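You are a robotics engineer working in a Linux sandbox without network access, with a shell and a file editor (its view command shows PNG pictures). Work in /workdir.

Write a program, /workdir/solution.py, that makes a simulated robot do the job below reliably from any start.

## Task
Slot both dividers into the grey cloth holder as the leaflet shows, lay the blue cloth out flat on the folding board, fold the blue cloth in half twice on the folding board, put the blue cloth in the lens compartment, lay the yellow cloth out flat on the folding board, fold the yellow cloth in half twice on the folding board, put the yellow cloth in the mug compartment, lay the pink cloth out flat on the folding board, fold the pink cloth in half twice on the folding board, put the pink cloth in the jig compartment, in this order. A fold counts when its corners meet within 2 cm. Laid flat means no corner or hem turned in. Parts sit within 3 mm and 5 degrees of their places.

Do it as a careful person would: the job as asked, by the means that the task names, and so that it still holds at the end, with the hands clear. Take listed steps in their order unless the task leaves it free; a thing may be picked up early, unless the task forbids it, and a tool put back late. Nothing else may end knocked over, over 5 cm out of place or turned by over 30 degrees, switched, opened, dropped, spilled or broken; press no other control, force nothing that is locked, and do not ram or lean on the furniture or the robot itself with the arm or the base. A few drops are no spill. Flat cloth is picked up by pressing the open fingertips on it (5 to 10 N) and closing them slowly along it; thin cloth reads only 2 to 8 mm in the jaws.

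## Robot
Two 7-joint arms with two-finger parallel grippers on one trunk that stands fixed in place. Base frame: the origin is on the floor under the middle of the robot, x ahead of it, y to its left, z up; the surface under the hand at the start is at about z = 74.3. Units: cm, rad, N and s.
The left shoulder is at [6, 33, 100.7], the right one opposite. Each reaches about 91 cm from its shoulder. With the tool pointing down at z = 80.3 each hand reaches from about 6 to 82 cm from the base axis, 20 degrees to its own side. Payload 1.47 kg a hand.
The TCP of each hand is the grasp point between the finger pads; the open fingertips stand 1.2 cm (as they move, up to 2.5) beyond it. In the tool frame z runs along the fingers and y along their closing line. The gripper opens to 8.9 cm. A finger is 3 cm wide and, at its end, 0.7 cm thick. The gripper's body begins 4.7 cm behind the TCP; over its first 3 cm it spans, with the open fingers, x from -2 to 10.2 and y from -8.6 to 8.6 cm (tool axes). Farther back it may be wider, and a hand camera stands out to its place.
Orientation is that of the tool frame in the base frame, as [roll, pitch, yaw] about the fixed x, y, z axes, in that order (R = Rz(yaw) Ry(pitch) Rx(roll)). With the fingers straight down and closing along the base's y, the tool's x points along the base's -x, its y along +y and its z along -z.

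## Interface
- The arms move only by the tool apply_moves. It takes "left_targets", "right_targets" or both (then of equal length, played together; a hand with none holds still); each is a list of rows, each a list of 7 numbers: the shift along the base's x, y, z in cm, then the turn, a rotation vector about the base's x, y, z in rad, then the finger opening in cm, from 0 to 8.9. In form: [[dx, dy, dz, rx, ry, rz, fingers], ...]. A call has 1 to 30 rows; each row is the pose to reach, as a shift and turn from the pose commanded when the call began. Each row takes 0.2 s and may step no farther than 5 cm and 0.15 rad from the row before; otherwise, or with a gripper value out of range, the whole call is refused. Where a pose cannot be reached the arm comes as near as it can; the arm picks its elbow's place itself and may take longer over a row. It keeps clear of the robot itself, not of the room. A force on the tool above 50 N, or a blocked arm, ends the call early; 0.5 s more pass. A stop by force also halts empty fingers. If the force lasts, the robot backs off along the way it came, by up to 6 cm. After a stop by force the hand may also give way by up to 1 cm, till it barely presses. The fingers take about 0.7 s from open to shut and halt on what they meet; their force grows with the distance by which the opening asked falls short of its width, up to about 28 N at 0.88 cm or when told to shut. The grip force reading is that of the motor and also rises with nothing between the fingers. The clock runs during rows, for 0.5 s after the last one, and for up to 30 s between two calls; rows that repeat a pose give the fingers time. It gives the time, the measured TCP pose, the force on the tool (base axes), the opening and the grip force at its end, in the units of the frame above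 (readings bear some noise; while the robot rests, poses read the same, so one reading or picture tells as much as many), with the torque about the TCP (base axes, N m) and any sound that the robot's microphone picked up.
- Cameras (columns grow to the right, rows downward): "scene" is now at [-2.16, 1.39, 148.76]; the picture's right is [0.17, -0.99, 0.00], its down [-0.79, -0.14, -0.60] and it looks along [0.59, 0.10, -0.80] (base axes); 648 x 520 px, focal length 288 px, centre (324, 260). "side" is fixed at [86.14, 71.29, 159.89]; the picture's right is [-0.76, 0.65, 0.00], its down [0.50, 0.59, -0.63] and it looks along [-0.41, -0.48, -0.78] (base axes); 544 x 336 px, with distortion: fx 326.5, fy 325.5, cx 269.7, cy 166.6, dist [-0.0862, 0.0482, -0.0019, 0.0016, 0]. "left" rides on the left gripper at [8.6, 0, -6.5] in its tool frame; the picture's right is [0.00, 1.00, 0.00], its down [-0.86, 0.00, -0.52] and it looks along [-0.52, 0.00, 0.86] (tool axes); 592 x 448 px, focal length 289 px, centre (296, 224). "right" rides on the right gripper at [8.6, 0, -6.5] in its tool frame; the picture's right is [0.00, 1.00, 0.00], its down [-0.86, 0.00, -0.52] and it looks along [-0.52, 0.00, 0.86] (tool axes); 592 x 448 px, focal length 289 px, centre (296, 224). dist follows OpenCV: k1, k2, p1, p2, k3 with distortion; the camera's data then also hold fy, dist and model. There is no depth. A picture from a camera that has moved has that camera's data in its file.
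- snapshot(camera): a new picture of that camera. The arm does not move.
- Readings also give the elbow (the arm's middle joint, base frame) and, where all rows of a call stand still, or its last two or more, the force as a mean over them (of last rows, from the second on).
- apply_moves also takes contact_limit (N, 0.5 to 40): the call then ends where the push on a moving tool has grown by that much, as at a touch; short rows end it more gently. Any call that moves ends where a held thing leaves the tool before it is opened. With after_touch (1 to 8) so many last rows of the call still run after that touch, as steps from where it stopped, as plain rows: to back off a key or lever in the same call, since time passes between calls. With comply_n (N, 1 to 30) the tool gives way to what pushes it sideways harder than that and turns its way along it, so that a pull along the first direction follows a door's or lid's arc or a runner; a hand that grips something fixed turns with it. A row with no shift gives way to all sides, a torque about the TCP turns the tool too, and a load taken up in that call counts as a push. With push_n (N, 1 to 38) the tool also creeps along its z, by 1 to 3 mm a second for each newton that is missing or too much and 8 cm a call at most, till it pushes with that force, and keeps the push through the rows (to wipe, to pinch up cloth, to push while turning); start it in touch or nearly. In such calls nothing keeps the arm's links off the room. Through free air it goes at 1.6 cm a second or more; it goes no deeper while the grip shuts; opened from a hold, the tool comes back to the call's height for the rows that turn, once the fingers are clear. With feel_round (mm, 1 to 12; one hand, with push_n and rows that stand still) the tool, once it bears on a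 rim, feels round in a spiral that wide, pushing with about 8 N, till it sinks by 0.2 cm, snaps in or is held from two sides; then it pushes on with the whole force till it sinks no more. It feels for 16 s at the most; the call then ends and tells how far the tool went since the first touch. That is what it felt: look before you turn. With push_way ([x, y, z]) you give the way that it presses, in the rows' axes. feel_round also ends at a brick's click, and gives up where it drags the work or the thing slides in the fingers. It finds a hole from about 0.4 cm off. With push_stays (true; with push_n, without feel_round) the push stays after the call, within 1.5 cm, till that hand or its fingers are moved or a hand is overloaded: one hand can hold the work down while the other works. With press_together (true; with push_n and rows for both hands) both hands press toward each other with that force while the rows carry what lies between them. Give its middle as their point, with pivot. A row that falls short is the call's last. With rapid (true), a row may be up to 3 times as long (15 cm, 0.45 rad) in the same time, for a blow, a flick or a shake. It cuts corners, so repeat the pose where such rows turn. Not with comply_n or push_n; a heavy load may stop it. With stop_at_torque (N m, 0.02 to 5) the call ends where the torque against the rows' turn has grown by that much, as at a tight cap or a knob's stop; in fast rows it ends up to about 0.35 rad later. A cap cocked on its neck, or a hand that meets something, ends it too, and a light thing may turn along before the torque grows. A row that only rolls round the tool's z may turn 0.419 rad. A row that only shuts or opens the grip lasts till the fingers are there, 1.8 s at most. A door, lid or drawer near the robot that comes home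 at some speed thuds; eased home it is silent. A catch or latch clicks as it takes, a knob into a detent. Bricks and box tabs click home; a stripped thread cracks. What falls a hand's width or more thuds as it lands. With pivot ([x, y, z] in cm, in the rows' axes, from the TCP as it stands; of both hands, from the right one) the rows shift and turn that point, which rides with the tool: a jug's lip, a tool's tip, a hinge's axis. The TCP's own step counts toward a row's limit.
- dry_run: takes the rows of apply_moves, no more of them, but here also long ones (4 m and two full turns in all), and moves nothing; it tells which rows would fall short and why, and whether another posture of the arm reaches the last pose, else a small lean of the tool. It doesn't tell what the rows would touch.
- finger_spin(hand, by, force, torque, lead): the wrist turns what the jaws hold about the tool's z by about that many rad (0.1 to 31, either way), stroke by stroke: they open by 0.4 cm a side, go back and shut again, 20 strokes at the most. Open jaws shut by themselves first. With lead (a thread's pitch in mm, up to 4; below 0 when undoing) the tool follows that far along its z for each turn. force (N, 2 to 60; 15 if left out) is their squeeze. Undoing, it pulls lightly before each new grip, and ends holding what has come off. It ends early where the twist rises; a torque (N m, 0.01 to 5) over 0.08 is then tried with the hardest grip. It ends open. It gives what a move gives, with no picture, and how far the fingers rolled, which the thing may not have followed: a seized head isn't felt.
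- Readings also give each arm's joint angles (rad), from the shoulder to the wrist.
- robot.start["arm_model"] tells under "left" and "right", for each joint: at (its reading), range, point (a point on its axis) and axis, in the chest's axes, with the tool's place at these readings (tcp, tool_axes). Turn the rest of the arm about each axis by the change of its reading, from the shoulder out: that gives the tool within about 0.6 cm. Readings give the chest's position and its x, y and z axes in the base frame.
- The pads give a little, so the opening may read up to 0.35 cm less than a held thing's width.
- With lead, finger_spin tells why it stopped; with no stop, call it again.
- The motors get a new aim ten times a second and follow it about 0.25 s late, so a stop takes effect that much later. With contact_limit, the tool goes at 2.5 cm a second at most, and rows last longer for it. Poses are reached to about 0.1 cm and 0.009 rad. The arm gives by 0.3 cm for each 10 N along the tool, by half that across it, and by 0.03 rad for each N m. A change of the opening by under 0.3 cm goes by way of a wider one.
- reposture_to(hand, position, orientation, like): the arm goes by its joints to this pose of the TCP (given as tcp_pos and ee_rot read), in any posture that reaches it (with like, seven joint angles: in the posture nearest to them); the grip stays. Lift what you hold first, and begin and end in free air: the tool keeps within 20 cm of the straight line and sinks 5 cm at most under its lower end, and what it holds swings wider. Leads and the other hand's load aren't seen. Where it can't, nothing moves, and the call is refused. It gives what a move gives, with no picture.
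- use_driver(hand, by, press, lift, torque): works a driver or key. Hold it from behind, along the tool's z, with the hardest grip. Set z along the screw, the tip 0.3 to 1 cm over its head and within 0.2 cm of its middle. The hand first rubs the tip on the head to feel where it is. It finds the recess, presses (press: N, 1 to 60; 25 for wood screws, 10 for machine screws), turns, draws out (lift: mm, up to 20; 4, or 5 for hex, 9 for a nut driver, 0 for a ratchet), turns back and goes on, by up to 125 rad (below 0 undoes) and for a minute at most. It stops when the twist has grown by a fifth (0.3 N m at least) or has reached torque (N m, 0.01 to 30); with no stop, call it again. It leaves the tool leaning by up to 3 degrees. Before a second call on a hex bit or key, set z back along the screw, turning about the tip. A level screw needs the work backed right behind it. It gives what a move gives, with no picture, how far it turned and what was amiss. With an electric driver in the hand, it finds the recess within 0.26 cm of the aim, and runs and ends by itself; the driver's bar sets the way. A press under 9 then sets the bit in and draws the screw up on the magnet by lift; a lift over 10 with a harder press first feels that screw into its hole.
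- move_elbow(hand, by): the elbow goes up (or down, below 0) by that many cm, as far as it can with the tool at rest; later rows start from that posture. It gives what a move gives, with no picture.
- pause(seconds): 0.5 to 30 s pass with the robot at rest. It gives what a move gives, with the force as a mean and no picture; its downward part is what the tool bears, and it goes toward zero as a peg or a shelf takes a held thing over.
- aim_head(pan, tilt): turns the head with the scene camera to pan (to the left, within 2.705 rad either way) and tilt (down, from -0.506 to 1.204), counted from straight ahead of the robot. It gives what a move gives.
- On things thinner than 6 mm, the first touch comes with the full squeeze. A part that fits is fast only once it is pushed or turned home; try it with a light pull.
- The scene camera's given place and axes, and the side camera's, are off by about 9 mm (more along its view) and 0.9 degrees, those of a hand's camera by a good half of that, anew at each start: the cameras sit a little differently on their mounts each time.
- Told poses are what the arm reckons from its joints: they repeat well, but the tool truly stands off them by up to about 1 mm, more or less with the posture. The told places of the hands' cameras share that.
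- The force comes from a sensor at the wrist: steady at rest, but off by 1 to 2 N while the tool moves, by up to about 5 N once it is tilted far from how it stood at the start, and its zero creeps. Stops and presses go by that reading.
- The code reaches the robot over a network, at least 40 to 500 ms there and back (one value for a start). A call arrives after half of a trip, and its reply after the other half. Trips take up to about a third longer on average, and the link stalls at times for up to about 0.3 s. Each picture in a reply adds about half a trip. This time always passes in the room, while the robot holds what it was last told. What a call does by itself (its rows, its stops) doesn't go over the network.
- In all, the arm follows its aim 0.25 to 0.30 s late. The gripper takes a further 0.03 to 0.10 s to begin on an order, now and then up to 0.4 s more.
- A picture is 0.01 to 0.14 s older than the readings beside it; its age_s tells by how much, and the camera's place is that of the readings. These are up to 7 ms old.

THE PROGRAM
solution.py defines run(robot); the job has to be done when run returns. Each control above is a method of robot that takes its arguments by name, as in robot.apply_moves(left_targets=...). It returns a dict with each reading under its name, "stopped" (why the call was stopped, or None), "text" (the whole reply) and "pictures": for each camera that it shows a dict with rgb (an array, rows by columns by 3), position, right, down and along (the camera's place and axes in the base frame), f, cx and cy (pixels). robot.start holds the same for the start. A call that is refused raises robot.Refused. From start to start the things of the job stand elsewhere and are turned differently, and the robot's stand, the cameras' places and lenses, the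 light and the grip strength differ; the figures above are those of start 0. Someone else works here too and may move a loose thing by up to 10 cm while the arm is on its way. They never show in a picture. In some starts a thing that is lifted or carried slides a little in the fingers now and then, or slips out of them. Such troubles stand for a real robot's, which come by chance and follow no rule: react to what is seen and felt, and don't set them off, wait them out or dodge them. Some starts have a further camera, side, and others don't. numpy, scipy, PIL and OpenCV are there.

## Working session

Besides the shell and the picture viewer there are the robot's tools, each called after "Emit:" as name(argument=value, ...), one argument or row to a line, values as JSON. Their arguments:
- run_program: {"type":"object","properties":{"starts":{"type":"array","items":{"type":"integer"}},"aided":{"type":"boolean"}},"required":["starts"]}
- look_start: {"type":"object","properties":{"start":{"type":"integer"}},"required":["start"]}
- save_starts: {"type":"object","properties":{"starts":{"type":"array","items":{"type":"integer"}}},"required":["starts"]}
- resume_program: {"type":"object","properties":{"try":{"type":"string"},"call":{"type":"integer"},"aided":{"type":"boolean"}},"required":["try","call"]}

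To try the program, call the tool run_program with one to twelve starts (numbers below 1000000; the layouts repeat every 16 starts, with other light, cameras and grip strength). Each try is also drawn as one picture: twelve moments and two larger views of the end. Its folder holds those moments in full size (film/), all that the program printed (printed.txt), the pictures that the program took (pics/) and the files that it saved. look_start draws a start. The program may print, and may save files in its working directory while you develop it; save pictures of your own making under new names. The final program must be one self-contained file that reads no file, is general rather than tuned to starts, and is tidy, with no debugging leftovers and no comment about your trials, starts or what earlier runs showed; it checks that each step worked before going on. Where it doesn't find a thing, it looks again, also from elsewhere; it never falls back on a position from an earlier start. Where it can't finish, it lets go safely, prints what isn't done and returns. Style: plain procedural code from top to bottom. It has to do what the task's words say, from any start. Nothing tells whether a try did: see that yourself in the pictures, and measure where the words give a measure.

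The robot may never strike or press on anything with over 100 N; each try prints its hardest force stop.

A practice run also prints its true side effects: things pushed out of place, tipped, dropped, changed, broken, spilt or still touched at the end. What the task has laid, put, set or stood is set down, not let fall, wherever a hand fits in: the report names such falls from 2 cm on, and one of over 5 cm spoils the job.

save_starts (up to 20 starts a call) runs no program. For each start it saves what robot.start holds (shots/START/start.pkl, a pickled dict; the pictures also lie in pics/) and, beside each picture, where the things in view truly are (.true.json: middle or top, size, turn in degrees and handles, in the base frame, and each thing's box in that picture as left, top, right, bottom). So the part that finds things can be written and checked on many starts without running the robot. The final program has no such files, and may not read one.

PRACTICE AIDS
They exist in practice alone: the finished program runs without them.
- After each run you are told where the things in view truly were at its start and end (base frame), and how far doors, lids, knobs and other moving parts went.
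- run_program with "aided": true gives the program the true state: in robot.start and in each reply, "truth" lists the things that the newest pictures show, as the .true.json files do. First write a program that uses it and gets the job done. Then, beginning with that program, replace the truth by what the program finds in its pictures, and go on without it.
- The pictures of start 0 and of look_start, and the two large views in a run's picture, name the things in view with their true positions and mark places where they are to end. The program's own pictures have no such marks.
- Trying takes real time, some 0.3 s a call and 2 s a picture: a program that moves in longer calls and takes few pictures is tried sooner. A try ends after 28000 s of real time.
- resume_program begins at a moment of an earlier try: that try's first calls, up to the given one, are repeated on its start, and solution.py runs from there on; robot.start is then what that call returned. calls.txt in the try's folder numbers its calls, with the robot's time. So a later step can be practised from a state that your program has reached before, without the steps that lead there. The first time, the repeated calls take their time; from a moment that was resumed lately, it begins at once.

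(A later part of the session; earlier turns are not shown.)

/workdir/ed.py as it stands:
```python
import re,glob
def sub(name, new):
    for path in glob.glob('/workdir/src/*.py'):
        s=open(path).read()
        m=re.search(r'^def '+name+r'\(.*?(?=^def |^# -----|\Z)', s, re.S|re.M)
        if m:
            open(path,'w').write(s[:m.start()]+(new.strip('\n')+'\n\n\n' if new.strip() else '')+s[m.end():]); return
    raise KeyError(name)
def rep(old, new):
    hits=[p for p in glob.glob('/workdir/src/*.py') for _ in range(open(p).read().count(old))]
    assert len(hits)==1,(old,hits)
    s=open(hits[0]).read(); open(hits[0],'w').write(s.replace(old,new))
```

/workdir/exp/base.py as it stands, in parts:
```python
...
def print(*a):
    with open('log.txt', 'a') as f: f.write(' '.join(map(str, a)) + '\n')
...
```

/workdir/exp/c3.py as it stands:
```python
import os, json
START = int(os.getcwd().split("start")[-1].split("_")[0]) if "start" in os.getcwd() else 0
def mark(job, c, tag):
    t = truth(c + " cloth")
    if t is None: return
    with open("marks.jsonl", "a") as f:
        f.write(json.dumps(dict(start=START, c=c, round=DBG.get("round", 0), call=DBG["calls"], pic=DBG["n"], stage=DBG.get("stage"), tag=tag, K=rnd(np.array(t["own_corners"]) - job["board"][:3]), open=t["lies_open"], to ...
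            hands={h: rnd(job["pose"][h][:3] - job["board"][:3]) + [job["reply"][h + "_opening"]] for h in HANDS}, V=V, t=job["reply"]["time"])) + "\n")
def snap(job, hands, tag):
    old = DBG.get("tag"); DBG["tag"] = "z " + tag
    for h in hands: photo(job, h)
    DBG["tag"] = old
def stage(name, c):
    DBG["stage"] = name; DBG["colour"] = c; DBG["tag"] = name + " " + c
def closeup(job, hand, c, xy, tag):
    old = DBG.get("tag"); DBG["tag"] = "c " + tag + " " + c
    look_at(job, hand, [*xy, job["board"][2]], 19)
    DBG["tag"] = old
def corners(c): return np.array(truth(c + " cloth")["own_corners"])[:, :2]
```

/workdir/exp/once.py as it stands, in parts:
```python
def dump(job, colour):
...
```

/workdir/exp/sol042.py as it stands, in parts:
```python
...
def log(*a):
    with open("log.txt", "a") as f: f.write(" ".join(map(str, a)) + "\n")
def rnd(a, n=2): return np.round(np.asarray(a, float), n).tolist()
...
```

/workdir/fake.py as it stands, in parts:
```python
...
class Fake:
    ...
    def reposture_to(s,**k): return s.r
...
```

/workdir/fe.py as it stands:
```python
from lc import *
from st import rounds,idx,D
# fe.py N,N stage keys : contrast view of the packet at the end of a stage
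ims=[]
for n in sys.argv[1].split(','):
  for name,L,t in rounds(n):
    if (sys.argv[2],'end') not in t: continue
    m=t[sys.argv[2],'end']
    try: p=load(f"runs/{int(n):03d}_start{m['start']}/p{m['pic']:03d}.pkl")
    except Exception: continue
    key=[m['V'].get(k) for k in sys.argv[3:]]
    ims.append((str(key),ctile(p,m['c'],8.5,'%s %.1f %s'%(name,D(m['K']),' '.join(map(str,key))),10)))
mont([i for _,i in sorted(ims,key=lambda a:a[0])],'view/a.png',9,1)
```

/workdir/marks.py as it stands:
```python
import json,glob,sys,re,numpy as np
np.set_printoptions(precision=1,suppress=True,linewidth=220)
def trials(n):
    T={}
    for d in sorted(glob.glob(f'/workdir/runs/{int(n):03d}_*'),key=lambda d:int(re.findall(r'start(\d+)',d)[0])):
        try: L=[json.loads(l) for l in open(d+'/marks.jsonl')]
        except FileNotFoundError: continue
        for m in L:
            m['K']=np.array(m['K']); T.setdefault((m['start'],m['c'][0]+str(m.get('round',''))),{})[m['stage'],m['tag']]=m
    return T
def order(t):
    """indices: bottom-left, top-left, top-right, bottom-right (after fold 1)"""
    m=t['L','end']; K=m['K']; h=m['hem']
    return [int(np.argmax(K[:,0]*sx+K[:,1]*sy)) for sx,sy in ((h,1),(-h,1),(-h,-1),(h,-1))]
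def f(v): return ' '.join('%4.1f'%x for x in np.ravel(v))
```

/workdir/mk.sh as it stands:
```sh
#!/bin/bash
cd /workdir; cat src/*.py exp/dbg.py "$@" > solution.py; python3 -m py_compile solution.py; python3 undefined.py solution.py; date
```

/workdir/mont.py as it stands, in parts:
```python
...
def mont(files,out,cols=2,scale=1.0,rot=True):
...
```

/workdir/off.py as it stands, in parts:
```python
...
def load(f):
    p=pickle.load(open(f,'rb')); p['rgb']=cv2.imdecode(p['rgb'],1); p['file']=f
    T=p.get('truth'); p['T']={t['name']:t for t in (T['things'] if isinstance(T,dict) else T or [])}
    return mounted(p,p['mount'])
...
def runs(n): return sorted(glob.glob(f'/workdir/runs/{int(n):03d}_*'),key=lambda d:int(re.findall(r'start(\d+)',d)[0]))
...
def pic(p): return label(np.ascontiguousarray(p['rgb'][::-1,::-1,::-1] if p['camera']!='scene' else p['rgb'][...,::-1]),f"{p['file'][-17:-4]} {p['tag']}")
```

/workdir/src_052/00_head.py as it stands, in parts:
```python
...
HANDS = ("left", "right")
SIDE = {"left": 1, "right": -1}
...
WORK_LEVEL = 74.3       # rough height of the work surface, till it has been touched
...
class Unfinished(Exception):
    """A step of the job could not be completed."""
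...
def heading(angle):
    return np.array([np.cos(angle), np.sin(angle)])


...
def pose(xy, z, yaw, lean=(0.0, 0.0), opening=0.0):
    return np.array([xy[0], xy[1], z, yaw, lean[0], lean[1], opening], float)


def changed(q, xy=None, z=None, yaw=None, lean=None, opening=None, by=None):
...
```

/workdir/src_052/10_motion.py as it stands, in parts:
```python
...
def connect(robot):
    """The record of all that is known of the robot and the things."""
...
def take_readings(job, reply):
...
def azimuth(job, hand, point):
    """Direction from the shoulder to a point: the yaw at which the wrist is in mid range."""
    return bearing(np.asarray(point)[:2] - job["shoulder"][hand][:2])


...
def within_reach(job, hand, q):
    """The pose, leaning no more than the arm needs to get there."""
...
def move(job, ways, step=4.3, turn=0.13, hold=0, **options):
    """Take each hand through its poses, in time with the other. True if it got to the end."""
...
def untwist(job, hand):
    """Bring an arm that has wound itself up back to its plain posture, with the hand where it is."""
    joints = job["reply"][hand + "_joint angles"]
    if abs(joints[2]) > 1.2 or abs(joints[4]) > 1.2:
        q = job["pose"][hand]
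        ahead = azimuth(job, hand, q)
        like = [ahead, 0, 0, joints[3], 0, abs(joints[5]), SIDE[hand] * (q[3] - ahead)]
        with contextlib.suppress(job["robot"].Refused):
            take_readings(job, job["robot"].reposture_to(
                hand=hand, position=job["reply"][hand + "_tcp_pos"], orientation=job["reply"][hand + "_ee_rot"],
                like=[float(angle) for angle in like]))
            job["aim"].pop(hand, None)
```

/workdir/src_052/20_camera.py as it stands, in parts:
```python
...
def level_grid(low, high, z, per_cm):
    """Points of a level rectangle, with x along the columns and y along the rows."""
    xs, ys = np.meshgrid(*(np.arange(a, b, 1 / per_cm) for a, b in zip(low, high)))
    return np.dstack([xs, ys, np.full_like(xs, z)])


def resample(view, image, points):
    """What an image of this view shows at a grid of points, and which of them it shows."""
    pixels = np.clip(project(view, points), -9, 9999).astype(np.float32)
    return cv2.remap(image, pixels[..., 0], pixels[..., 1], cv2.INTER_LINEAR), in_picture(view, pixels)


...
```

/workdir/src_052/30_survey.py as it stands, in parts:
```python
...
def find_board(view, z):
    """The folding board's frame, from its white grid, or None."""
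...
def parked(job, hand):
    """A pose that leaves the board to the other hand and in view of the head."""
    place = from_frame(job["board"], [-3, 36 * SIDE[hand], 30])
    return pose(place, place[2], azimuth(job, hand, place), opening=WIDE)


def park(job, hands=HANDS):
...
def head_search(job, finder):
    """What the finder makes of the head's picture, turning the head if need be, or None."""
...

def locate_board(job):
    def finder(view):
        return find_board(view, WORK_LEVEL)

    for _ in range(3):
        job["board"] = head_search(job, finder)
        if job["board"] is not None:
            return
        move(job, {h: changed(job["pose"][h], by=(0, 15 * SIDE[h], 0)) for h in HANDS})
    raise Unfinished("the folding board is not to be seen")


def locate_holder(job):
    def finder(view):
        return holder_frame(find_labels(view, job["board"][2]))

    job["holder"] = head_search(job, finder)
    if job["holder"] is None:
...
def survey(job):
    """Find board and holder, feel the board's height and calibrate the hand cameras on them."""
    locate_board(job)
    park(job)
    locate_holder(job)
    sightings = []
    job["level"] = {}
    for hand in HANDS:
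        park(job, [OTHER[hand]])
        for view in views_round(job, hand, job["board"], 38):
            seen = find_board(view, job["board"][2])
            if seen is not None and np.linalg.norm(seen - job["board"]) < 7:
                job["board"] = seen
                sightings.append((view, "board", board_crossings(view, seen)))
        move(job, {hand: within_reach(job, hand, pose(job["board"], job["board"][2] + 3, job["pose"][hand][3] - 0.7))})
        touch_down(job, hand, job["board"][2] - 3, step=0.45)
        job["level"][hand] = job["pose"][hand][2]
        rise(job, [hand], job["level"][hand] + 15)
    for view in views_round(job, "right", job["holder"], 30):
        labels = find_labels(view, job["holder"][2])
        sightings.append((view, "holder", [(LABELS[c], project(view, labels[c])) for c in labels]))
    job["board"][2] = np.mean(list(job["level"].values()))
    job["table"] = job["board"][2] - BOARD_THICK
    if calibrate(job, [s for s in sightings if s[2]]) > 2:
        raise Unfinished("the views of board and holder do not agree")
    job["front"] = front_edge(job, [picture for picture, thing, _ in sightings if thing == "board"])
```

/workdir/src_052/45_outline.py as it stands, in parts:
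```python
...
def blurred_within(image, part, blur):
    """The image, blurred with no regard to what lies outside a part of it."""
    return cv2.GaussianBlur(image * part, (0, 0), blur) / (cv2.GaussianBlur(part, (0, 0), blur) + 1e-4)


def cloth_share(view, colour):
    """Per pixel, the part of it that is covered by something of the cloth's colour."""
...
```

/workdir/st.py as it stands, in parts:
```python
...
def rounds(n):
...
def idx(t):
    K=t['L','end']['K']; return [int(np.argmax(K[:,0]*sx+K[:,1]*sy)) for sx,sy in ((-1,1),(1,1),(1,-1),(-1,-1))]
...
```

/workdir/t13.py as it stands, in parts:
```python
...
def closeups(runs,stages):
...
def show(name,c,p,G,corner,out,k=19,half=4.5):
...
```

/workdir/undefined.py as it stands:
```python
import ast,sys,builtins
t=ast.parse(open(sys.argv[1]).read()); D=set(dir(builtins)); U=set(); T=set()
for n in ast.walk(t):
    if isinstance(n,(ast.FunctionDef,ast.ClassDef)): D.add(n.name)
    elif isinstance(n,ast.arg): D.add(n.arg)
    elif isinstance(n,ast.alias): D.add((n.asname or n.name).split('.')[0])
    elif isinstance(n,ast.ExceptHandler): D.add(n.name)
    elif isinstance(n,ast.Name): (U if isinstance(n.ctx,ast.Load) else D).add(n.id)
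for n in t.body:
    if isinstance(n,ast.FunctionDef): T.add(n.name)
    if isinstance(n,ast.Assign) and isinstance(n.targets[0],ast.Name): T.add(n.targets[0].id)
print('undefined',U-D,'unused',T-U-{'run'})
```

View /workdir/view/a.png

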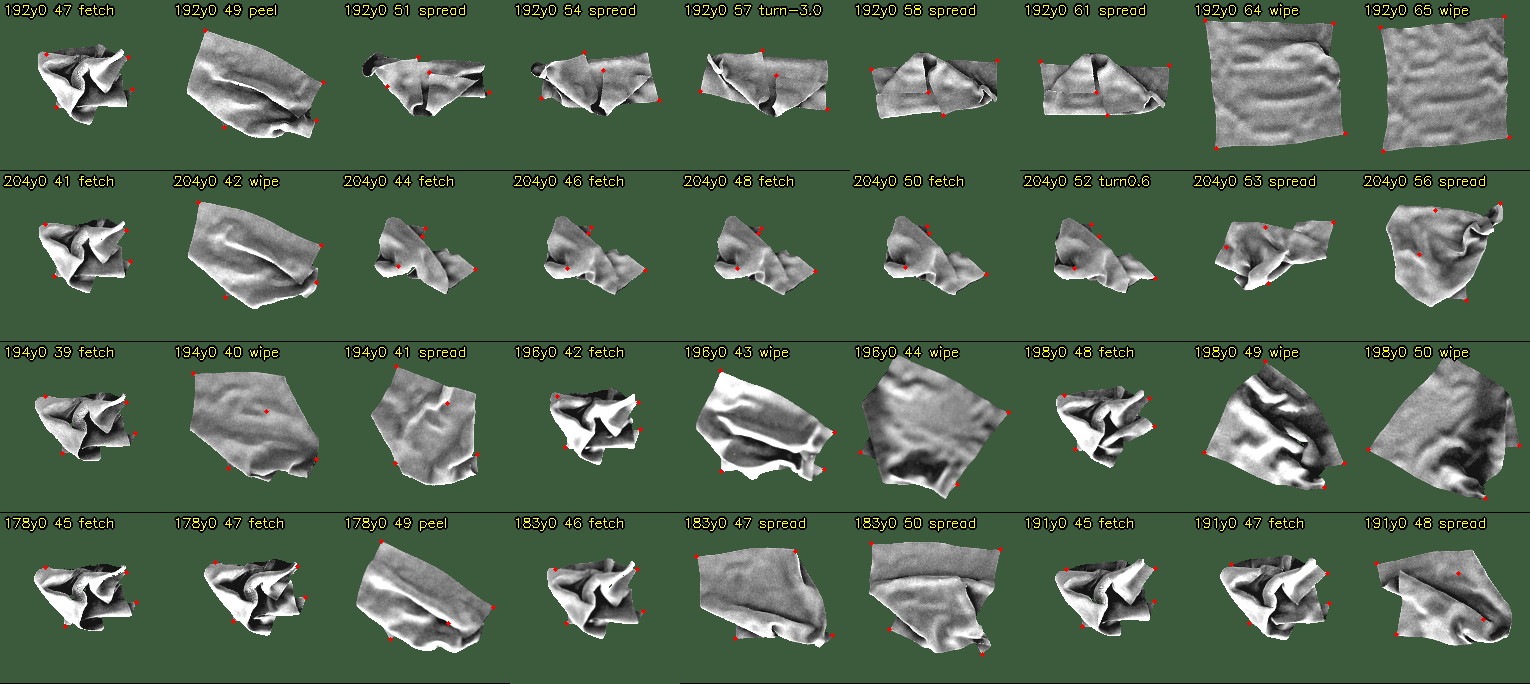

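```bash
cd /workdir && cat t13.py; cat mont.py
```

```text
from off import *
import json,glob,sys
D=lambda K,n=2:np.linalg.norm((K[:,None]-K[None])[...,:n],axis=2).max()
P=dict(thr=0.006,noise=2.0,lev=0.7,arm=3.0,disc=9,cov=0.37,z=0.5,z4=0.8,near=4.0,b1=1.2,b2=3.5)
def closeups(runs,stages):
    for n in runs:
        for d in sorted(glob.glob(f'runs/{n:03d}_*')):
            M=[m for m in map(json.loads,open(d+'/marks.jsonl')) if (m['stage'],m['tag'])==('L','end')]
            for l in open(d+'/log.txt'):
                w=l.split()
                if len(w)>9 and w[1]=='photo' and w[4]=='c' and w[5] in stages:
                    p=load(f'{d}/{w[2]}.pkl'); c=w[6]; corner=np.array([float(w[7]),float(w[8])]); out=float(w[9])
                    if c+' cloth' not in p['T']: continue
                    K=np.array([m for m in M if m['pic']<int(w[2][1:])][-1]['K']); i=[int(np.argmax(K[:,0]*sx+K[:,1]*sy)) for sx,sy in ((-1,1),(1,1),(1,-1),(-1,-1))]
                    K=np.array(p['T'][c+' cloth']['own_corners'])[i]
                    K=K if w[5]!='F1' else K[:2] if out>0 else K[:1:-1]
                    yield f"{n}:{d.split('start')[1]}{c[0]} {w[2][1:]} {w[5]}",c,p,K,np.append(corner,74.3+(P['z'] if w[5]=='F1' else P['z4'])),out
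def show(name,c,p,G,corner,out,k=19,half=4.5):
    T=np.array(layer_corners(p,c,corner,out)); S=[]; est=D(T) if len(T) else -1
    mid=corner[:2]-1.5*heading(out)
    pts=level_grid(mid-half,mid+half,corner[2],k); im=resample(p,p['rgb'].astype(np.float32),pts)[0]; mask=resample(p,cloth_share(p,c),pts)[0]>0.5
    g=im.mean(axis=2); med=np.median(g[mask])
    im=np.clip(np.where(mask[...,None],np.clip((g/med-1)*2.5+1,0.2,2)[...,None]*np.array([130,130,130]),[60,90,60]),0,255).astype(np.uint8)
    px=lambda q:tuple(int(x) for x in ((q[:2]-mid+half)*k).round())
    for q in S: cv2.circle(im,px(q),2,(0,255,0),1)
    for j,q in enumerate(T): cv2.circle(im,px(q),5,(0,200,255) if j else (255,255,0),1)
    for q in G: cv2.circle(im,px(on_level(p,project(p,q),corner[2])),2,(255,0,0),-1)
    err=np.linalg.norm(T[0]-G[-1,:2]) if len(T) else 9
    return D(G),est,err,label(label(up(im),f"{name}"),f"{D(G):.1f} est {est:.1f} e{err:.1f}",30)
if __name__=='__main__':
    for a in sys.argv[3:]: P[a.split('=')[0]]=float(a.split('=')[1])
    R=[show(*x) for x in closeups([int(a) for a in sys.argv[1].split(',')],sys.argv[2].split(','))]
    print(' '.join(f'{a:.1f}/{b:.1f}' for a,b,_,_ in sorted(R,key=lambda r:-r[0]))); print('top err',np.sort([r[2] for r in R])[::-1][:12])
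    mont([r[3] for r in sorted(R,key=lambda r:-max(abs(r[0]-r[1]),r[2]))[:27]],'view/a.png',9,1)
import cv2,numpy as np,sys,os
def mont(files,out,cols=2,scale=1.0,rot=True):
    ims=[]
    for f in files:
        im=cv2.imread(f) if isinstance(f,str) else f
        if rot and isinstance(f,str) and ('_left' in f or '_right' in f): im=im[::-1,::-1].copy()
        im=cv2.resize(im,None,fx=scale,fy=scale,interpolation=cv2.INTER_CUBIC if scale>1 else cv2.INTER_AREA)
        if isinstance(f,str): cv2.putText(im,os.path.basename(f)[:-4],(5,15),0,0.5,(0,255,255),1)
        ims.append(im)
    H=max(i.shape[0] for i in ims);W=max(i.shape[1] for i in ims)
    rows=-(-len(ims)//cols)
    o=np.zeros((rows*H,cols*W,3),np.uint8)
    for k,im in enumerate(ims): o[k//cols*H:k//cols*H+im.shape[0],k%cols*W:k%cols*W+im.shape[1]]=im
    cv2.imwrite(out,o)
if __name__=='__main__':
    mont(sys.argv[4:],sys.argv[1],int(sys.argv[2]),float(sys.argv[3]))
```

```bash
cd /workdir && cat > /tmp/v.py <<'EOF'
import sys; sys.path.insert(0,'/workdir')
from off import *
P=[load('runs/052_start206/p%03d.pkl'%i) for i in (1,2)]
for p in P: print(find_board(p,74.3))
mont([pic(p) for p in P],'view/a.png',2,1)
EOF
python3 /tmp/v.py
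```

```text
[ 42.5 -22.5  74.3   0. ]
[47.5  7.  74.3  0. ]
```

View /workdir/view/a.png

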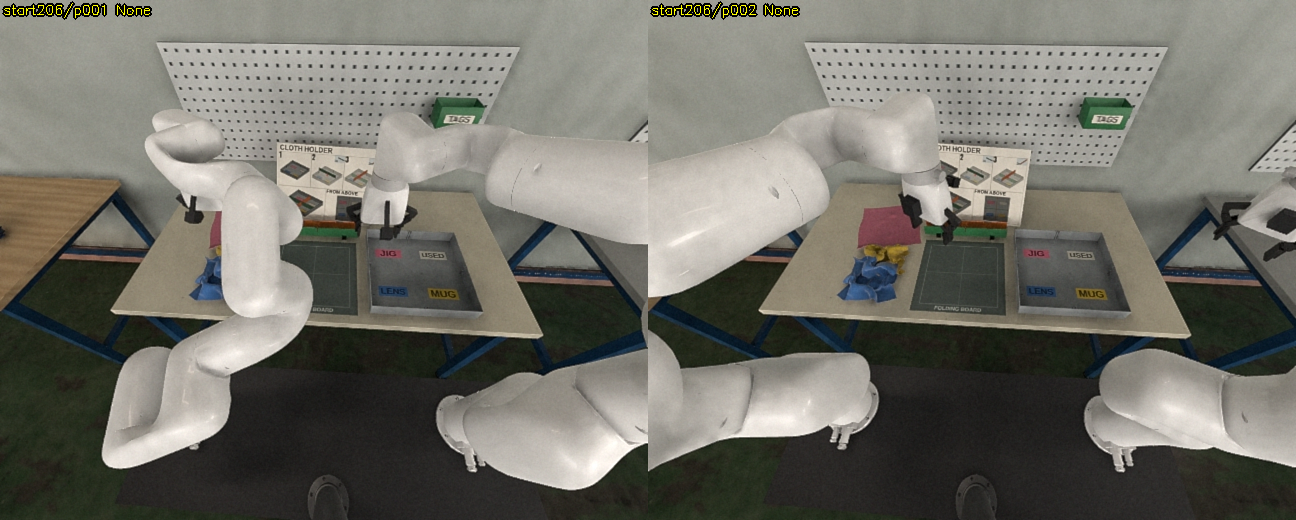

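```bash
cd /workdir && cat > /tmp/e.py <<'EOF'
import sys; sys.path.insert(0,'/workdir')
from ed import *
sub('locate_board','''
def locate_board(job):
    """Look for the board with the head till it is seen in the same place with the hands out of the way."""
    def finder(view):
        return find_board(view, WORK_LEVEL)

    for _ in range(5):
        seen = head_search(job, finder)
        if seen is None:
            move(job, {h: changed(job["pose"][h], by=(0, 12 * SIDE[h], 0)) for h in HANDS})
        elif "board" in job and np.linalg.norm(seen - job["board"]) < 3:
            return
        else:
            job["board"] = seen
            park(job)
    raise Unfinished("the folding board is not to be seen")
''')
rep('''    locate_board(job)
    park(job)
''','''    locate_board(job)
''')
rep('''        move(job, {hand: within_reach(job, hand, pose(job["board"], job["board"][2] + 3,''','''        if not sightings:
            raise Unfinished("the folding board is not to be seen from close by")
        move(job, {hand: within_reach(job, hand, pose(job["board"], job["board"][2] + 3,''')
EOF
python3 /tmp/e.py
cat > /tmp/v.py <<'EOF'
import sys; sys.path.insert(0,'/workdir')
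from off import *
n=0
for r in (45,48,50,51,52):
  for d in runs(r):
    P=[load(d+'/p%03d.pkl'%i) for i in (1,2)]
    tr=[p['T']['folding board']['top'] for p in P if 'folding board' in p['T']][0]
    E=[(lambda b:99 if b is None else np.linalg.norm(b[:2]-tr[:2]))(find_board(p,74.3)) for p in P]; n+=1
    if max(E)>4.5: print(d[-12:],np.round(E,1))
print(n)
EOF
time python3 /tmp/v.py; grep -c "joint 1 at" runs/05[12]*/log.txt | grep -v ":0"; grep -n "joint 1 at" runs/052_start194/log.txt | head -1 | cut -c1-50; grep -B12 -m1 "joint 1 at" runs/052_start194/log.txt | cut -c1-210
```

```text
052_start206 [31.9  2.9]
60
runs/052_start193/log.txt:1
runs/052_start194/log.txt:31
505:  #501 [set_down>hover] t=1177.2 | l [43.43, -
  #489 photo p064 right L yellow
  #490 [set_down>hover] t=1152.5 | r [48.39, -31.99, 84.22, 0.83, -0.0, 0.0] F=[1.0, 0.7, 0.6] o=0.0 g=18.4 | l [29.66, -14.78, 84.28, 0.83, 0.0, -0.0] F=[0.0, 0.0, -0.1] o=0.0 g=20.5
  #491 [stroke>set_down] t=1153.8 | r [48.38, -31.99, 76.77, 0.83, -0.0, -0.0] F=[1.1, 0.8, 0.3] o=0.0 g=18.3 | l [29.72, -14.66, 76.79, 0.83, 0.0, -0.0] F=[0.2, 0.0, -0.1] o=0.0 g=20.2
  #492 [set_down>touch_down] t=1156.2 | r [48.45, -32.02, 74.48, 0.82, 0.0, -0.0] F=[1.2, 0.6, 1.3] o=0.0 g=18.6 TOUCH
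  #493 [set_down>touch_down] t=1158.6 | l [29.73, -14.69, 74.44, 0.83, 0.0, -0.0] F=[0.2, -0.4, 0.7] o=0.0 g=20.4 TOUCH
  #494 [pin_down>set_fingers] t=1160.0 | r [48.57, -32.02, 74.43, 0.82, 0.0, -0.0] F=[-1.6, 0.6, 10.5] o=0.0 g=18.5
  #495 [lay_out>stroke] t=1165.2 | l [25.87, -11.37, 74.43, 0.83, 0.0, -0.01] F=[0.1, -0.5, 5.3] o=0.0 g=20.5
  #496 [clear_cloth>rise] t=1166.8 | l [25.81, -11.17, 79.02, 0.83, 0.0, -0.0] F=[0.2, -0.2, -0.3] o=0.0 g=20.3 | r [48.37, -32.0, 78.87, 0.82, 0.0, -0.0] F=[0.9, 0.7, 0.3] o=0.0 g=18.5
  #497 [clear_cloth>rise] t=1168.1 | l [25.83, -11.19, 85.23, 0.83, 0.0, -0.0] F=[-0.2, -0.1, 0.0] o=0.0 g=20.0 | r [48.38, -32.01, 85.25, 0.82, 0.0, -0.0] F=[0.8, 0.6, 0.4] o=0.0 g=18.5
  #498 [find_cloth>park] t=1171.1 | l [37.01, 14.33, 104.3, -0.54, -0.0, -0.0] F=[0.1, -0.4, -0.4] o=8.83 g=0.0
  #499 [find_cloth>look_at] t=1173.7 | r [35.05, -23.27, 109.2, 0.33, 0.31, 0.11] F=[0.8, 0.9, 0.5] o=8.83 g=0.0
  #500 photo p065 right L yellow
  #501 [set_down>hover] t=1177.2 | l [43.43, -11.51, 84.9, -0.74, 0.0, -0.0] F=[0.4, -0.2, -0.3] o=0.0 g=20.1 | r [27.1, -29.9, 84.26, -0.75, -0.01, -0.0] F=[1.1, 0.8, 0.5] o=0.0 g=20.2 !! left hand out of reac
real	0m26.192s
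user	0m25.619s
sys	0m0.824s
```

```bash
cd /workdir && ls runs/052_start194 | grep -v '^p[0-9]'; sed -n '495,503p' runs/052_start194/calls.txt | cut -c1-250; grep -c reposture runs/05[12]*/calls.txt | tr '\n' ' '; grep -n reposture runs/052_start194/calls.txt | cut -c1-300; python3 -c "
import pickle,numpy as np
s=pickle.load(open('shots/2/start.pkl','rb'))
for h in ('left','right'): print(np.round(s['arm_model'][h]['range'],2).tolist())"
```

```text
calls.txt
film
film.png
log.txt
marks.jsonl
pics
printed.txt
solution.py
495 1165.2 s apply_moves
496 1166.8 s apply_moves
497 1168.1 s apply_moves
498 1171.1 s apply_moves
499 1173.7 s apply_moves
500 1174.0 s snapshot
501 1177.2 s apply_moves
502 1178.2 s apply_moves
503 1179.3 s apply_moves
runs/051_start176/calls.txt:1 runs/051_start177/calls.txt:6 runs/051_start178/calls.txt:7 runs/051_start179/calls.txt:3 runs/051_start180/calls.txt:2 runs/051_start181/calls.txt:2 runs/051_start182/calls.txt:2 runs/051_start183/calls.txt:2 runs/051_start186/calls.txt:2 runs/051_start189/calls.txt:0 runs/051_start190/calls.txt:6 runs/051_start191/calls.txt:2 runs/052_start192/calls.txt:1 runs/052_start193/calls.txt:1 runs/052_start194/calls.txt:0 runs/052_start196/calls.txt:1 runs/052_start197/calls.txt:2 runs/052_start198/calls.txt:3 runs/052_start199/calls.txt:1 runs/052_start200/calls.txt:0 runs/052_start204/calls.txt:2 runs/052_start205/calls.txt:1 runs/052_start206/calls.txt:1 runs/052_start207/calls.txt:2 [[-3.05, 3.05], [-2.02, 2.06], [-3.05, 3.05], [-0.05, 3.16], [-3.05, 3.05], [-1.66, 3.11], [-3.05, 3.05]]
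[[-3.05, 3.05], [-2.02, 2.06], [-3.05, 3.05], [-0.05, 3.16], [-3.05, 3.05], [-1.66, 3.11], [-3.05, 3.05]]
```

```bash
cd /workdir && ls runs/052_start194/film runs/052_start194/pics | head -24 | tr '\n' ' '; grep -v "apply_moves\|snapshot" runs/052_start194/calls.txt | head; grep -n "reposture" runs/052_start193/calls.txt; grep "joint 1 at" runs/052_start194/log.txt | sed 's/|.*!!//' | cut -c1-60 | tr '\n' ';' | cut -c1-900; python3 - <<'EOF'
import glob,sys
sys.path.insert(0,'/workdir')
from mont import mont
f=sorted(glob.glob('/workdir/runs/052_start194/film/*.png'))
mont(f[8:12],'/workdir/view/a.png',4,0.6)
EOF
```

```text
runs/052_start194/film: 00_0s.png 01_40s.png 02_94s.png 03_153s.png 04_245s.png 05_393s.png 06_520s.png 07_678s.png 08_838s.png 09_1035s.png 10_1278s.png 11_1508s.png  runs/052_start194/pics: 000_left.json 000_left.png 000_right.json 000_right.png 000_scene.json 000_scene.png 000_side.json 000_side.png 001_scene.json 425:425 897.2 s reposture_to
  #501 [set_down>hover] t=1177.2  left hand out of reach, ap;  #515 [pinch>work_fingers] t=1203.4  left hand out of reach;  #516 [take_hem>rise] t=1204.7  left hand out of reach, app;  #519 [pinch>work_fingers] t=1211.5  left hand out of reach;  #520 [take_hem>rise] t=1212.7  left hand out of reach, app;  #524 [clear_cloth>rise] t=1218.5  left hand out of reach, ;  #529 [stroke>set_down] t=1228.9  left hand out of reach, a;  #535 [set_down>hover] t=1240.1  left hand out of reach, ap;  #545 [swivel>slide] t=1263.2  left hand out of reach, appr;  #548 [set_down>hover] t=1267.7  left hand out of reach, ap;  #565 [set_down>hover] t=1303.7  left hand out of reach, ap;  #571 [take_hem>hover] t=1314.2  left hand out of reach, ap;  #575 [set_down>hover] t=1322.4  left hand out of reach, ap;  #581 [set_down>hover]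 t=1333.7  left hand out of reach, ap;  #587 [take_hem>hover] t=1344.4  left hand ou
```

View /workdir/view/a.png

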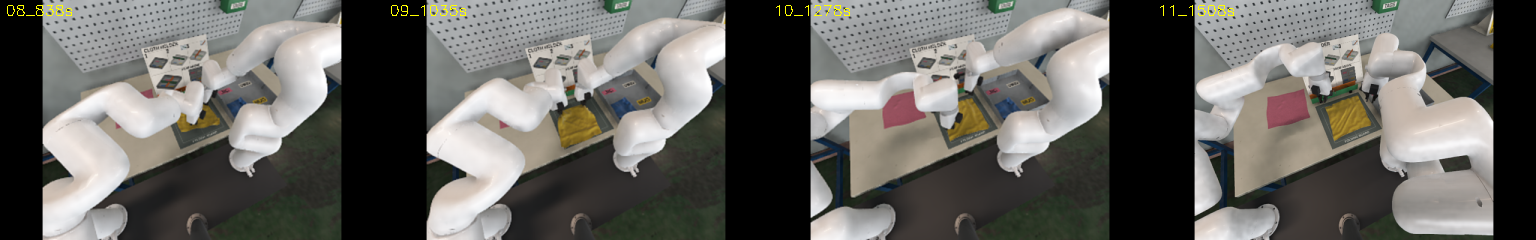

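```bash
cd /workdir && cat > exp/e28.py <<'EOF'
def variants(job, colour, n): pass
def run(robot):
    job = connect(robot); locate_board(job)
    J = lambda h: rnd(job["reply"][h + "_joint angles"], 1)
    def rp(h, like):
        try:
            take_readings(job, robot.reposture_to(hand=h, position=job["reply"][h + "_tcp_pos"], orientation=job["reply"][h + "_ee_rot"], like=[float(a) for a in like])); job["aim"].pop(h, None)
            print("  rp", rnd(like, 1), "->", J(h))
        except robot.Refused as e: print("  refused", rnd(like, 1), str(e)[:200])
    h = "left"
    for j1 in (-2.9, 2.9):
        park(job); j = J(h); print("park", j)
        a = azimuth(job, h, job["pose"][h])
        for f in (0.5, 1): rp(h, [a + f * (j1 - a), 0, -f * (j1 - a), j[3], 0, j[5], j[6]])
        move(job, {h: pose((43.4, -11.5), 92, -0.74)}); print(" out", J(h), job["reply"][h + "_elbow"], "reach" in job["reply"]["text"])
        move(job, {h: parked(job, h)}); j = J(h); print(" back", j)
        rp(h, [a, 0, 0, j[3], 0, abs(j[5]), 0])
        take_readings(job, robot.move_elbow(hand=h, by=20)); print(" elbow", J(h))
EOF
./mk.sh exp/c3.py exp/e28.py
```

```text
undefined set() unused {'closeup', 'layout', '_photo', 'traced'}
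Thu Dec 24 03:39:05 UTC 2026
```

Emit:
run_program(
  starts=[194],
  aided=true,
)

```text
start 194: the program ran to its end; ended at 39 s after 15 calls; force stops 0; side effects: none; picture: runs/053_start194/film.png
truly, at the start (base frame, cm): green divider middle [59.0, -21.5, 76.6], turned -90.0 degrees; orange divider middle [63.0, -21.5, 76.6], turned -90.0 degrees; blue cloth middle [33.3, 11.3, 75.5], its own corners [[40.1, 2.5, 77.0], [45.5, 19.4, 74.2], [25.6, 20.7, 74.1], [27.1, 0.8, 74.3]], 44% lying open; folding board top [40.0, -21.5, 74.3], turned 90.0 degrees; lens compartment top [33.9, -49.9, 74.4], turned 90.0 degrees; yellow cloth middle [44.8, 8.5, 75.5], its own corners [[39.1, -0.5, 74.1], [48.6, -0.4, 74.1], [50.0, 15.8, 74.1], [39.6, 14.1, 74.1]], 31% lying open; mug compartment top [33.9, -67.1, 74.4], turned 90.0 degrees; pink cloth middle [63.1, 11.5, 74.2], its own corners [[75.2, -3.1, 74.1], [77.8, 22.6, 74.2], [51.7, 25.6, 74.1], [49.7, 0.0, 76.1]], 100% lying open; jig compartment top [51.1, -49.9, 74.4], turned 90.0 degrees; leaflet middle [75.1, -25.8, 87.3], turned -92.0 degrees
truly, at the end (base frame, cm): green divider middle [59.0, -21.5, 76.6], turned -90.0 degrees; orange divider middle [63.0, -21.5, 76.6], turned -90.0 degrees; blue cloth middle [33.3, 11.3, 75.5], its own corners [[40.1, 2.5, 77.0], [45.5, 19.4, 74.2], [25.6, 20.7, 74.1], [27.1, 0.8, 74.3]], 44% lying open; folding board top [40.0, -21.5, 74.3], turned 90.0 degrees; lens compartment top [33.9, -49.9, 74.4], turned 90.0 degrees; yellow cloth middle [44.8, 8.5, 75.5], its own corners [[39.1, -0.5, 74.1], [48.6, -0.4, 74.1], [50.0, 15.8, 74.1], [39.6, 14.1, 74.1]], 31% lying open; mug compartment top [33.9, -67.1, 74.4], turned 90.0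 degrees; pink cloth middle [63.1, 11.5, 74.2], its own corners [[75.2, -3.1, 74.1], [77.8, 22.6, 74.2], [51.7, 25.6, 74.1], [49.7, 0.0, 76.1]], 100% lying open; jig compartment top [51.1, -49.9, 74.4], turned 90.0 degrees
park [0.2, -0.4, 0.3, 2.2, 0.1, 1.4, -0.1]
  rp [-1.7, 0.0, 1.2, 2.2, 0.0, 1.4, -0.1] -> [-0.9, -1.0, 0.9, 2.1, 0.7, 1.7, -0.7]
  rp [-2.9, 0.0, 2.3, 2.2, 0.0, 1.4, -0.1] -> [-2.1, 0.5, 2.8, 2.2, -0.2, 1.4, 0.2]
 out [-1.8, -0.4, 2.6, 1.6, 0.2, 1.2, -0.0] [13.0, 17.88, 125.31] False
 back [-1.9, 0.5, 2.6, 2.2, -0.2, 1.4, 0.2]
  rp [-0.6, 0.0, 0.0, 2.2, 0.0, 1.4, 0.0] -> [-0.1, -0.5, 0.5, 2.2, 0.2, 1.4, -0.2]
 elbow [0.1, -0.5, 0.4, 2.2, 0.2, 1.4, -0.2]
park [0.1, -0.5, 0.4, 2.2, 0.2, 1.4, -0.2]
  rp [1.2, 0.0, -1.7, 2.2, 0.0, 1.4, -0.2] -> [2.2, -1.1, -0.9, 2.1, -0.8, 1.9, 0.8]
  rp [2.9, 0.0, -3.5, 2.2, 0.0, 1.4, -0.2] -> [2.9, 0.5, -2.5, 2.1, 0.3, 1.5, -0.3]
 out [1.6, 0.6, -1.0, 1.6, 0.6, 1.3, -0.2] [9.09, 13.49, 123.01] False
 back [2.7, 0.7, -2.4, 2.1, 0.5, 1.5, -0.5]
  rp [-0.6, 0.0, 0.0, 2.1, 0.0, 1.5, 0.0] -> [-0.1, -0.5, 0.5, 2.2, 0.3, 1.4, -0.2]
 elbow [0.1, -0.5, 0.4, 2.2, 0.2, 1.4, -0.2]
```

```bash
cd /workdir && cat > /tmp/e.py <<'EOF'
import sys; sys.path.insert(0,'/workdir')
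from ed import *
rep('''    joints = job["reply"][hand + "_joint angles"]
    if abs(joints[2]) > 1.2 or abs(joints[4]) > 1.2:
        q = job["pose"][hand]
        ahead = azimuth(job, hand, q)
        like = [ahead, 0, 0, joints[3], 0, abs(joints[5]), SIDE[hand] * (q[3] - ahead)]
''','''    joints, ahead = job["reply"][hand + "_joint angles"], azimuth(job, hand, job["pose"][hand])
    if max(abs(joints[0] - ahead), abs(joints[2]), abs(joints[4])) > 1.2:
        like = [ahead, 0, 0, joints[3], 0, abs(joints[5]), SIDE[hand] * (job["pose"][hand][3] - ahead)]
''')
EOF
python3 /tmp/e.py
cat > t16.py <<'EOF'
from t13 import *
from st import rounds,idx
def matches(runs):
  for n in runs:
    for name,L,t in rounds(n):
      for m in L:
        if m['tag']!='match': continue
        K=m['K'][idx(t)]
        for k,(G,sg) in enumerate(((K[:2],1),(K[:1:-1],-1))):
            p=load(f"runs/{n:03d}_start{m['start']}/p{m['pic']-1+k:03d}.pkl"); G=G+p['known']['board'][:3]
            yield f"{name} {m['pic']-1+k} M",m['c'],p,G,np.array([G[0,0],G[0,1]-.7*sg,74.7]),sg*np.pi/4
if __name__=='__main__':
    N=[int(a) for a in sys.argv[1].split(',')]
    R=[show(*x,k=19,half=5) for x in list(closeups(N,sys.argv[2].split(',')))+list(matches(N))]
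    print(len(R),' '.join(f'{a:.1f}/{b:.1f}' for a,b,_,_ in sorted(R,key=lambda r:-abs(r[0]-r[1]))[:20]))
    mont([r[3] for r in sorted(R,key=lambda r:-abs(r[0]-r[1]))[:16]],'view/a.png',8,1)
EOF
python3 t16.py 52 F2,S
```

```text
Traceback (most recent call last):
  File "/workdir/t16.py", line 14, in <module>
    R=[show(*x,k=19,half=5) for x in list(closeups(N,sys.argv[2].split(',')))+list(matches(N))]
                                     ~~~~^^^^^^^^^^^^^^^^^^^^^^^^^^^^^^^^^^^^
  File "/workdir/t13.py", line 8, in closeups
    M=[m for m in map(json.loads,open(d+'/marks.jsonl')) if (m['stage'],m['tag'])==('L','end')]
                                 ~~~~^^^^^^^^^^^^^^^^^^
FileNotFoundError: [Errno 2] No such file or directory: 'runs/052_start206/marks.jsonl'
```

View /workdir/view/a.png

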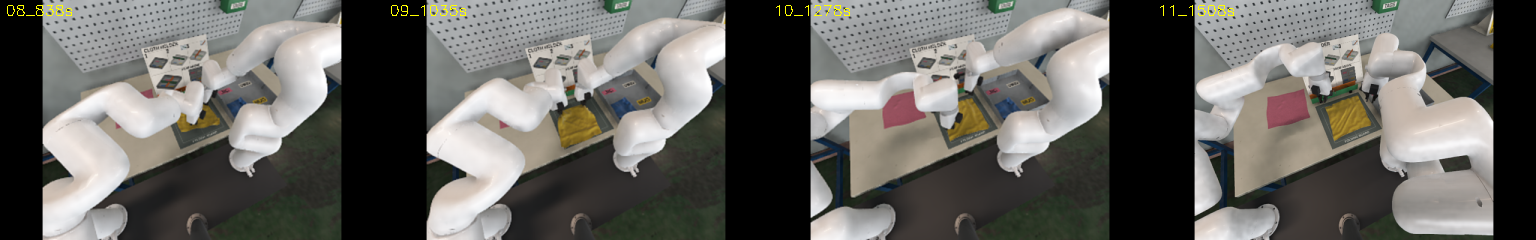

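```bash
cd /workdir && touch runs/052_start206/marks.jsonl; python3 t16.py 52 F2,S
```

```text
91 0.5/4.5 1.0/4.9 1.0/4.9 0.4/3.7 1.8/3.9 0.5/2.6 1.8/3.8 2.0/0.1 2.5/1.1 1.0/2.4 0.6/2.0 2.2/0.9 2.6/1.5 1.7/0.8 1.0/0.1 1.1/0.3 1.9/1.3 0.6/0.1 0.6/0.1 1.4/1.8
```

View /workdir/view/a.png

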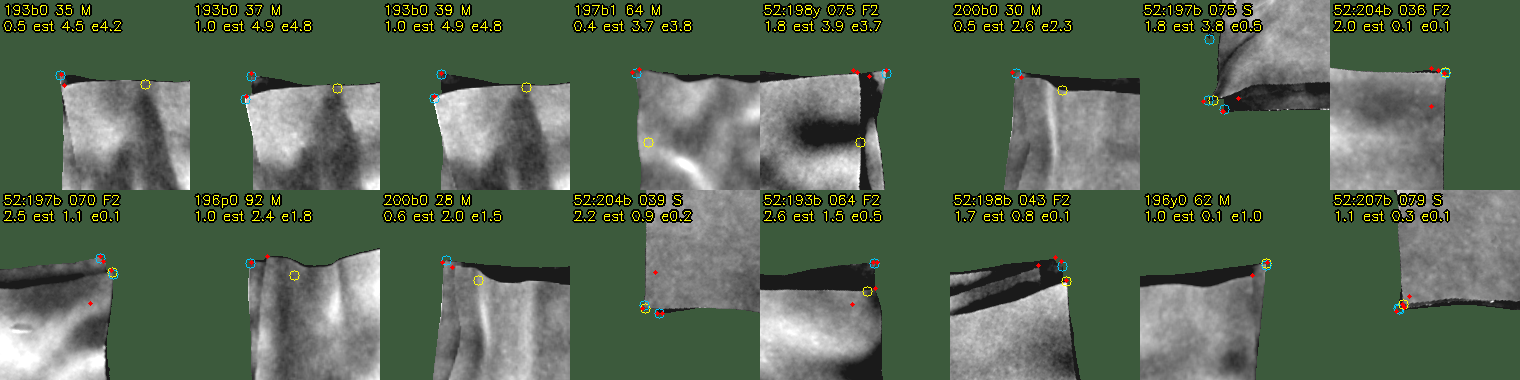

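```bash
cd /workdir && cat > t17.py <<'EOF'
from t16 import *
import t13
if not os.path.exists('/tmp/cl.pkl'):
    X=list(closeups([50,51,52],['F1','F2','S']))+list(matches([52])); Y=[]
    for name,c,p,G,place,out in X:
        points = level_grid(place[:2] - 8, place[:2] + 8, place[2], 15)
        Y.append((name,G,place,out,points,np.float32(resample(p, cloth_share(p, c), points)[0] > 0.5),resample(p, np.log(p["rgb"].astype(np.float32).max(axis=2) + 5), points)[0]))
    pickle.dump(Y,open('/tmp/cl.pkl','wb'))
Y=pickle.load(open('/tmp/cl.pkl','rb'))
def top(place,outward,points,covered,light,k=1.0,thr=0.006,noise=3.4,lev=0.65,b2=3.5):
    inner = cv2.erode(covered, np.ones((3, 3)))
    fine,coarse, rim = (np.dstack(np.gradient(image)[::-1]) for image in (
        blurred_within(light, inner, 1.2), blurred_within(light, inner, b2), cv2.GaussianBlur(covered, (0, 0), 1.2)))
    grain = np.median(np.append(np.abs((fine-coarse)[inner > 0]), 0))
    steps=fine*np.clip(1-k*np.linalg.norm(coarse,axis=2)/(np.linalg.norm(fine,axis=2)+1e-6),0,1)[...,None] if k else fine-coarse
    edges = steps * inner[..., None] / max(thr, noise * grain) + 6 * rim
    arms = np.zeros((2, *light.shape))
    for (arm, side), askew in itertools.product(zip(arms, (1, -1)), np.linspace(-0.4, 0.4, 13)):
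        facing, line = outward + side * np.pi / 4 + askew, np.zeros((101, 101), np.float32)
        cv2.line(line, (50, 50), np.int32(50.5 + 49 * heading(facing + side * np.pi / 2)), 1)
        np.maximum(arm, cv2.filter2D(np.float32(np.clip(-edges @ heading(facing), 0, 1)), -1, line / line.sum()), out=arm)
    near = np.linalg.norm(points - place, axis=2) < 4.5
    im=cv2.GaussianBlur(arms.min(axis=0), (0, 0), 1.2)
    return sorted(points[near & (im > lev) & (im == cv2.dilate(im, np.ones((7, 7)))), :2], key=lambda p: p @ heading(outward))[:1]
for kw in eval(sys.argv[1]):
    E=[]
    for name,G,place,out,*r in Y:
        T=top(place,out,*r,**kw)
        E.append((name,(T[0]-G[-1,:2])@heading(out),np.min(np.linalg.norm(G[:,:2]-T[0],axis=1)),np.linalg.norm(T[0]-G[-1,:2]) if len(G)==2 or name[:2]!='52' else 0) if T else (name,9,9,9))
    print(kw,len(E),'none',sum(e[2]==9 for e in E),'false',[(e[0],round(e[2],1)) for e in E if 1<e[2]<9].__len__(),'missed top',sorted(round(float(e[3]),1) for e in E if e[2]<=1 and e[3]>.9))
EOF
time python3 t17.py "[dict(k=0),dict(k=1.0),dict(k=1.3,thr=.004,noise=2.5),dict(k=1.5,thr=.003,noise=2),dict(k=1.5,thr=.004,noise=2.8)]"
```

```text
{'k': 0} 242 none 1 false 10 missed top [0.9, 1.0, 1.0, 1.0, 1.3, 1.4, 1.5, 1.8]
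{'k': 1.0} 242 none 1 false 8 missed top [1.0, 1.0, 1.0, 1.0, 1.1, 1.4, 1.5, 1.6, 2.1, 2.7]
{'k': 1.3, 'thr': 0.004, 'noise': 2.5} 242 none 1 false 3 missed top [1.0, 1.0, 1.0, 1.1, 1.4, 1.5, 2.2, 2.6, 2.7]
{'k': 1.5, 'thr': 0.003, 'noise': 2} 242 none 1 false 2 missed top [1.0, 1.0, 1.0, 1.1, 1.4, 1.4, 1.5, 2.2, 2.6, 2.8]
{'k': 1.5, 'thr': 0.004, 'noise': 2.8} 242 none 2 false 1 missed top [1.0, 1.0, 1.0, 1.1, 1.4, 1.4, 1.5, 2.6, 2.8]
real	2m7.534s
user	2m4.908s
sys	0m2.806s
```

```bash
cd /workdir && cat > d25.py <<'EOF'
from st import *
for ns in sys.argv[1:]:
 X=[];Y=[]
 for n in ns.split(','):
  for name,L,t in rounds(n):
    if ('F2','end') not in t or ('F2','held') not in t or ('L','end') not in t: continue
    i=idx(t); r=t['F2','ready']['K'][i]
    sg=1
    if r[0,0]<r[3,0]: i=i[::-1]; sg=-1
    M=np.array([1,sg,1]); K=lambda tag,s='F2':t[s,tag]['K'][i]*M; H=lambda tag:np.array(t['F2',tag]['hands']['left'][:3])*M
    e=K('end'); r=K('ready'); a,b,c,d=np.array(t['F2','ready']['V']['fig'])*M[:2]
    ang=np.arctan2(*(c-b)[::-1])
    if abs((e[2]-e[3])[0]-.6)>1.3: continue
    X.append([1,-19-b[0]-2,b[0]-a[0],np.linalg.norm(c-b)-26,ang*10,t['F2','ready']['V']['misses']>0]); Y.append([*((e[3]+e[2]-e[0]-e[1])/2)[:2],(e[3]-e[0])[0]])
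 X=np.array(X);Y=np.array(Y); w=np.linalg.lstsq(X,Y,rcond=None)[0]; print(ns,len(X),np.round(w.T,2).tolist(),'mean',Y.mean(0).round(2).tolist(),'sd',Y.std(0).round(2).tolist(),(Y-X@w).std(0).round(2).tolist(),X.mean(0).round(2).tolist(),X.std(0).round(2).tolist())
EOF
python3 d25.py 48 51 48,51 52; grep -n "FLAP" runs/048_start128/solution.py runs/051_start176/solution.py | cut -c1-190
```

```text
48 17 [[0.06, -0.78, -0.52, 0.04, 2.15, -0.28], [-0.14, 0.08, -0.17, 0.25, 0.96, -0.1], [-0.01, -0.88, -0.57, 0.86, 2.02, -0.29]] mean [0.13, -0.12, -0.01] sd [0.56, 0.33, 0.69] [0.32, 0.18, 0.26] [1.0, 0.04, -0.19, -0.07, 0.02, 0.18] [0.0, 0.43, 0.62, 0.39, 0.14, 0.38]
51 14 [[-0.54, -1.67, -1.02, -0.71, 1.63, 0.52], [0.12, 0.47, 0.05, -0.32, 0.91, -0.13], [-0.66, -1.59, -0.84, 0.25, 2.42, 0.33]] mean [-0.39, 0.11, -0.56] sd [0.49, 0.36, 0.57] [0.32, 0.32, 0.32] [1.0, 0.01, 0.07, -0.03, 0.02, 0.36] [0.0, 0.49, 0.98, 0.49, 0.13, 0.48]
48,51 31 [[-0.17, -0.9, -0.67, -0.45, 2.46, -0.15], [-0.02, 0.35, 0.07, 0.02, 1.0, -0.08], [-0.26, -0.94, -0.59, 0.44, 2.75, -0.19]] mean [-0.11, -0.02, -0.26] sd [0.59, 0.36, 0.7] [0.42, 0.32, 0.41] [1.0, 0.03, -0.07, -0.05, 0.02, 0.26] [0.0, 0.46, 0.81, 0.44, 0.14, 0.44]
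52 11 [[-0.19, -1.78, -1.05, -0.79, -0.98, 1.5], [-0.43, 0.39, 0.9, -0.56, -0.04, -0.09], [-0.53, 0.34, 0.3, -0.15, -0.36, -0.34]] mean [-0.29, 0.3, -0.74] sd [0.51, 0.43, 0.37] [0.13, 0.26, 0.07] [1.0, -0.34, 0.88, -0.24, 0.66, 0.45] [0.0, 0.33, 0.19, 0.47, 0.62, 0.5]
runs/048_start128/solution.py:48:FLAP = 0.4              # how much farther than that the edge falls when it is turned over and let go
runs/048_start128/solution.py:1511:    goal = c + (point - b) - (depth + FLAP + 1.5 * (point - b) @ ahead) * ahead
runs/051_start176/solution.py:50:FLAP = 0.4              # how much farther than that the edge falls when it is turned over and let go
runs/051_start176/solution.py:1736:    goal = c + (point - b) - (depth + FLAP + spare / 2 + 1.5 * (point - b) @ ahead) * ahead
```

```bash
cd /workdir && python3 fe.py 48,51 F2
```

```text
(no output)
```

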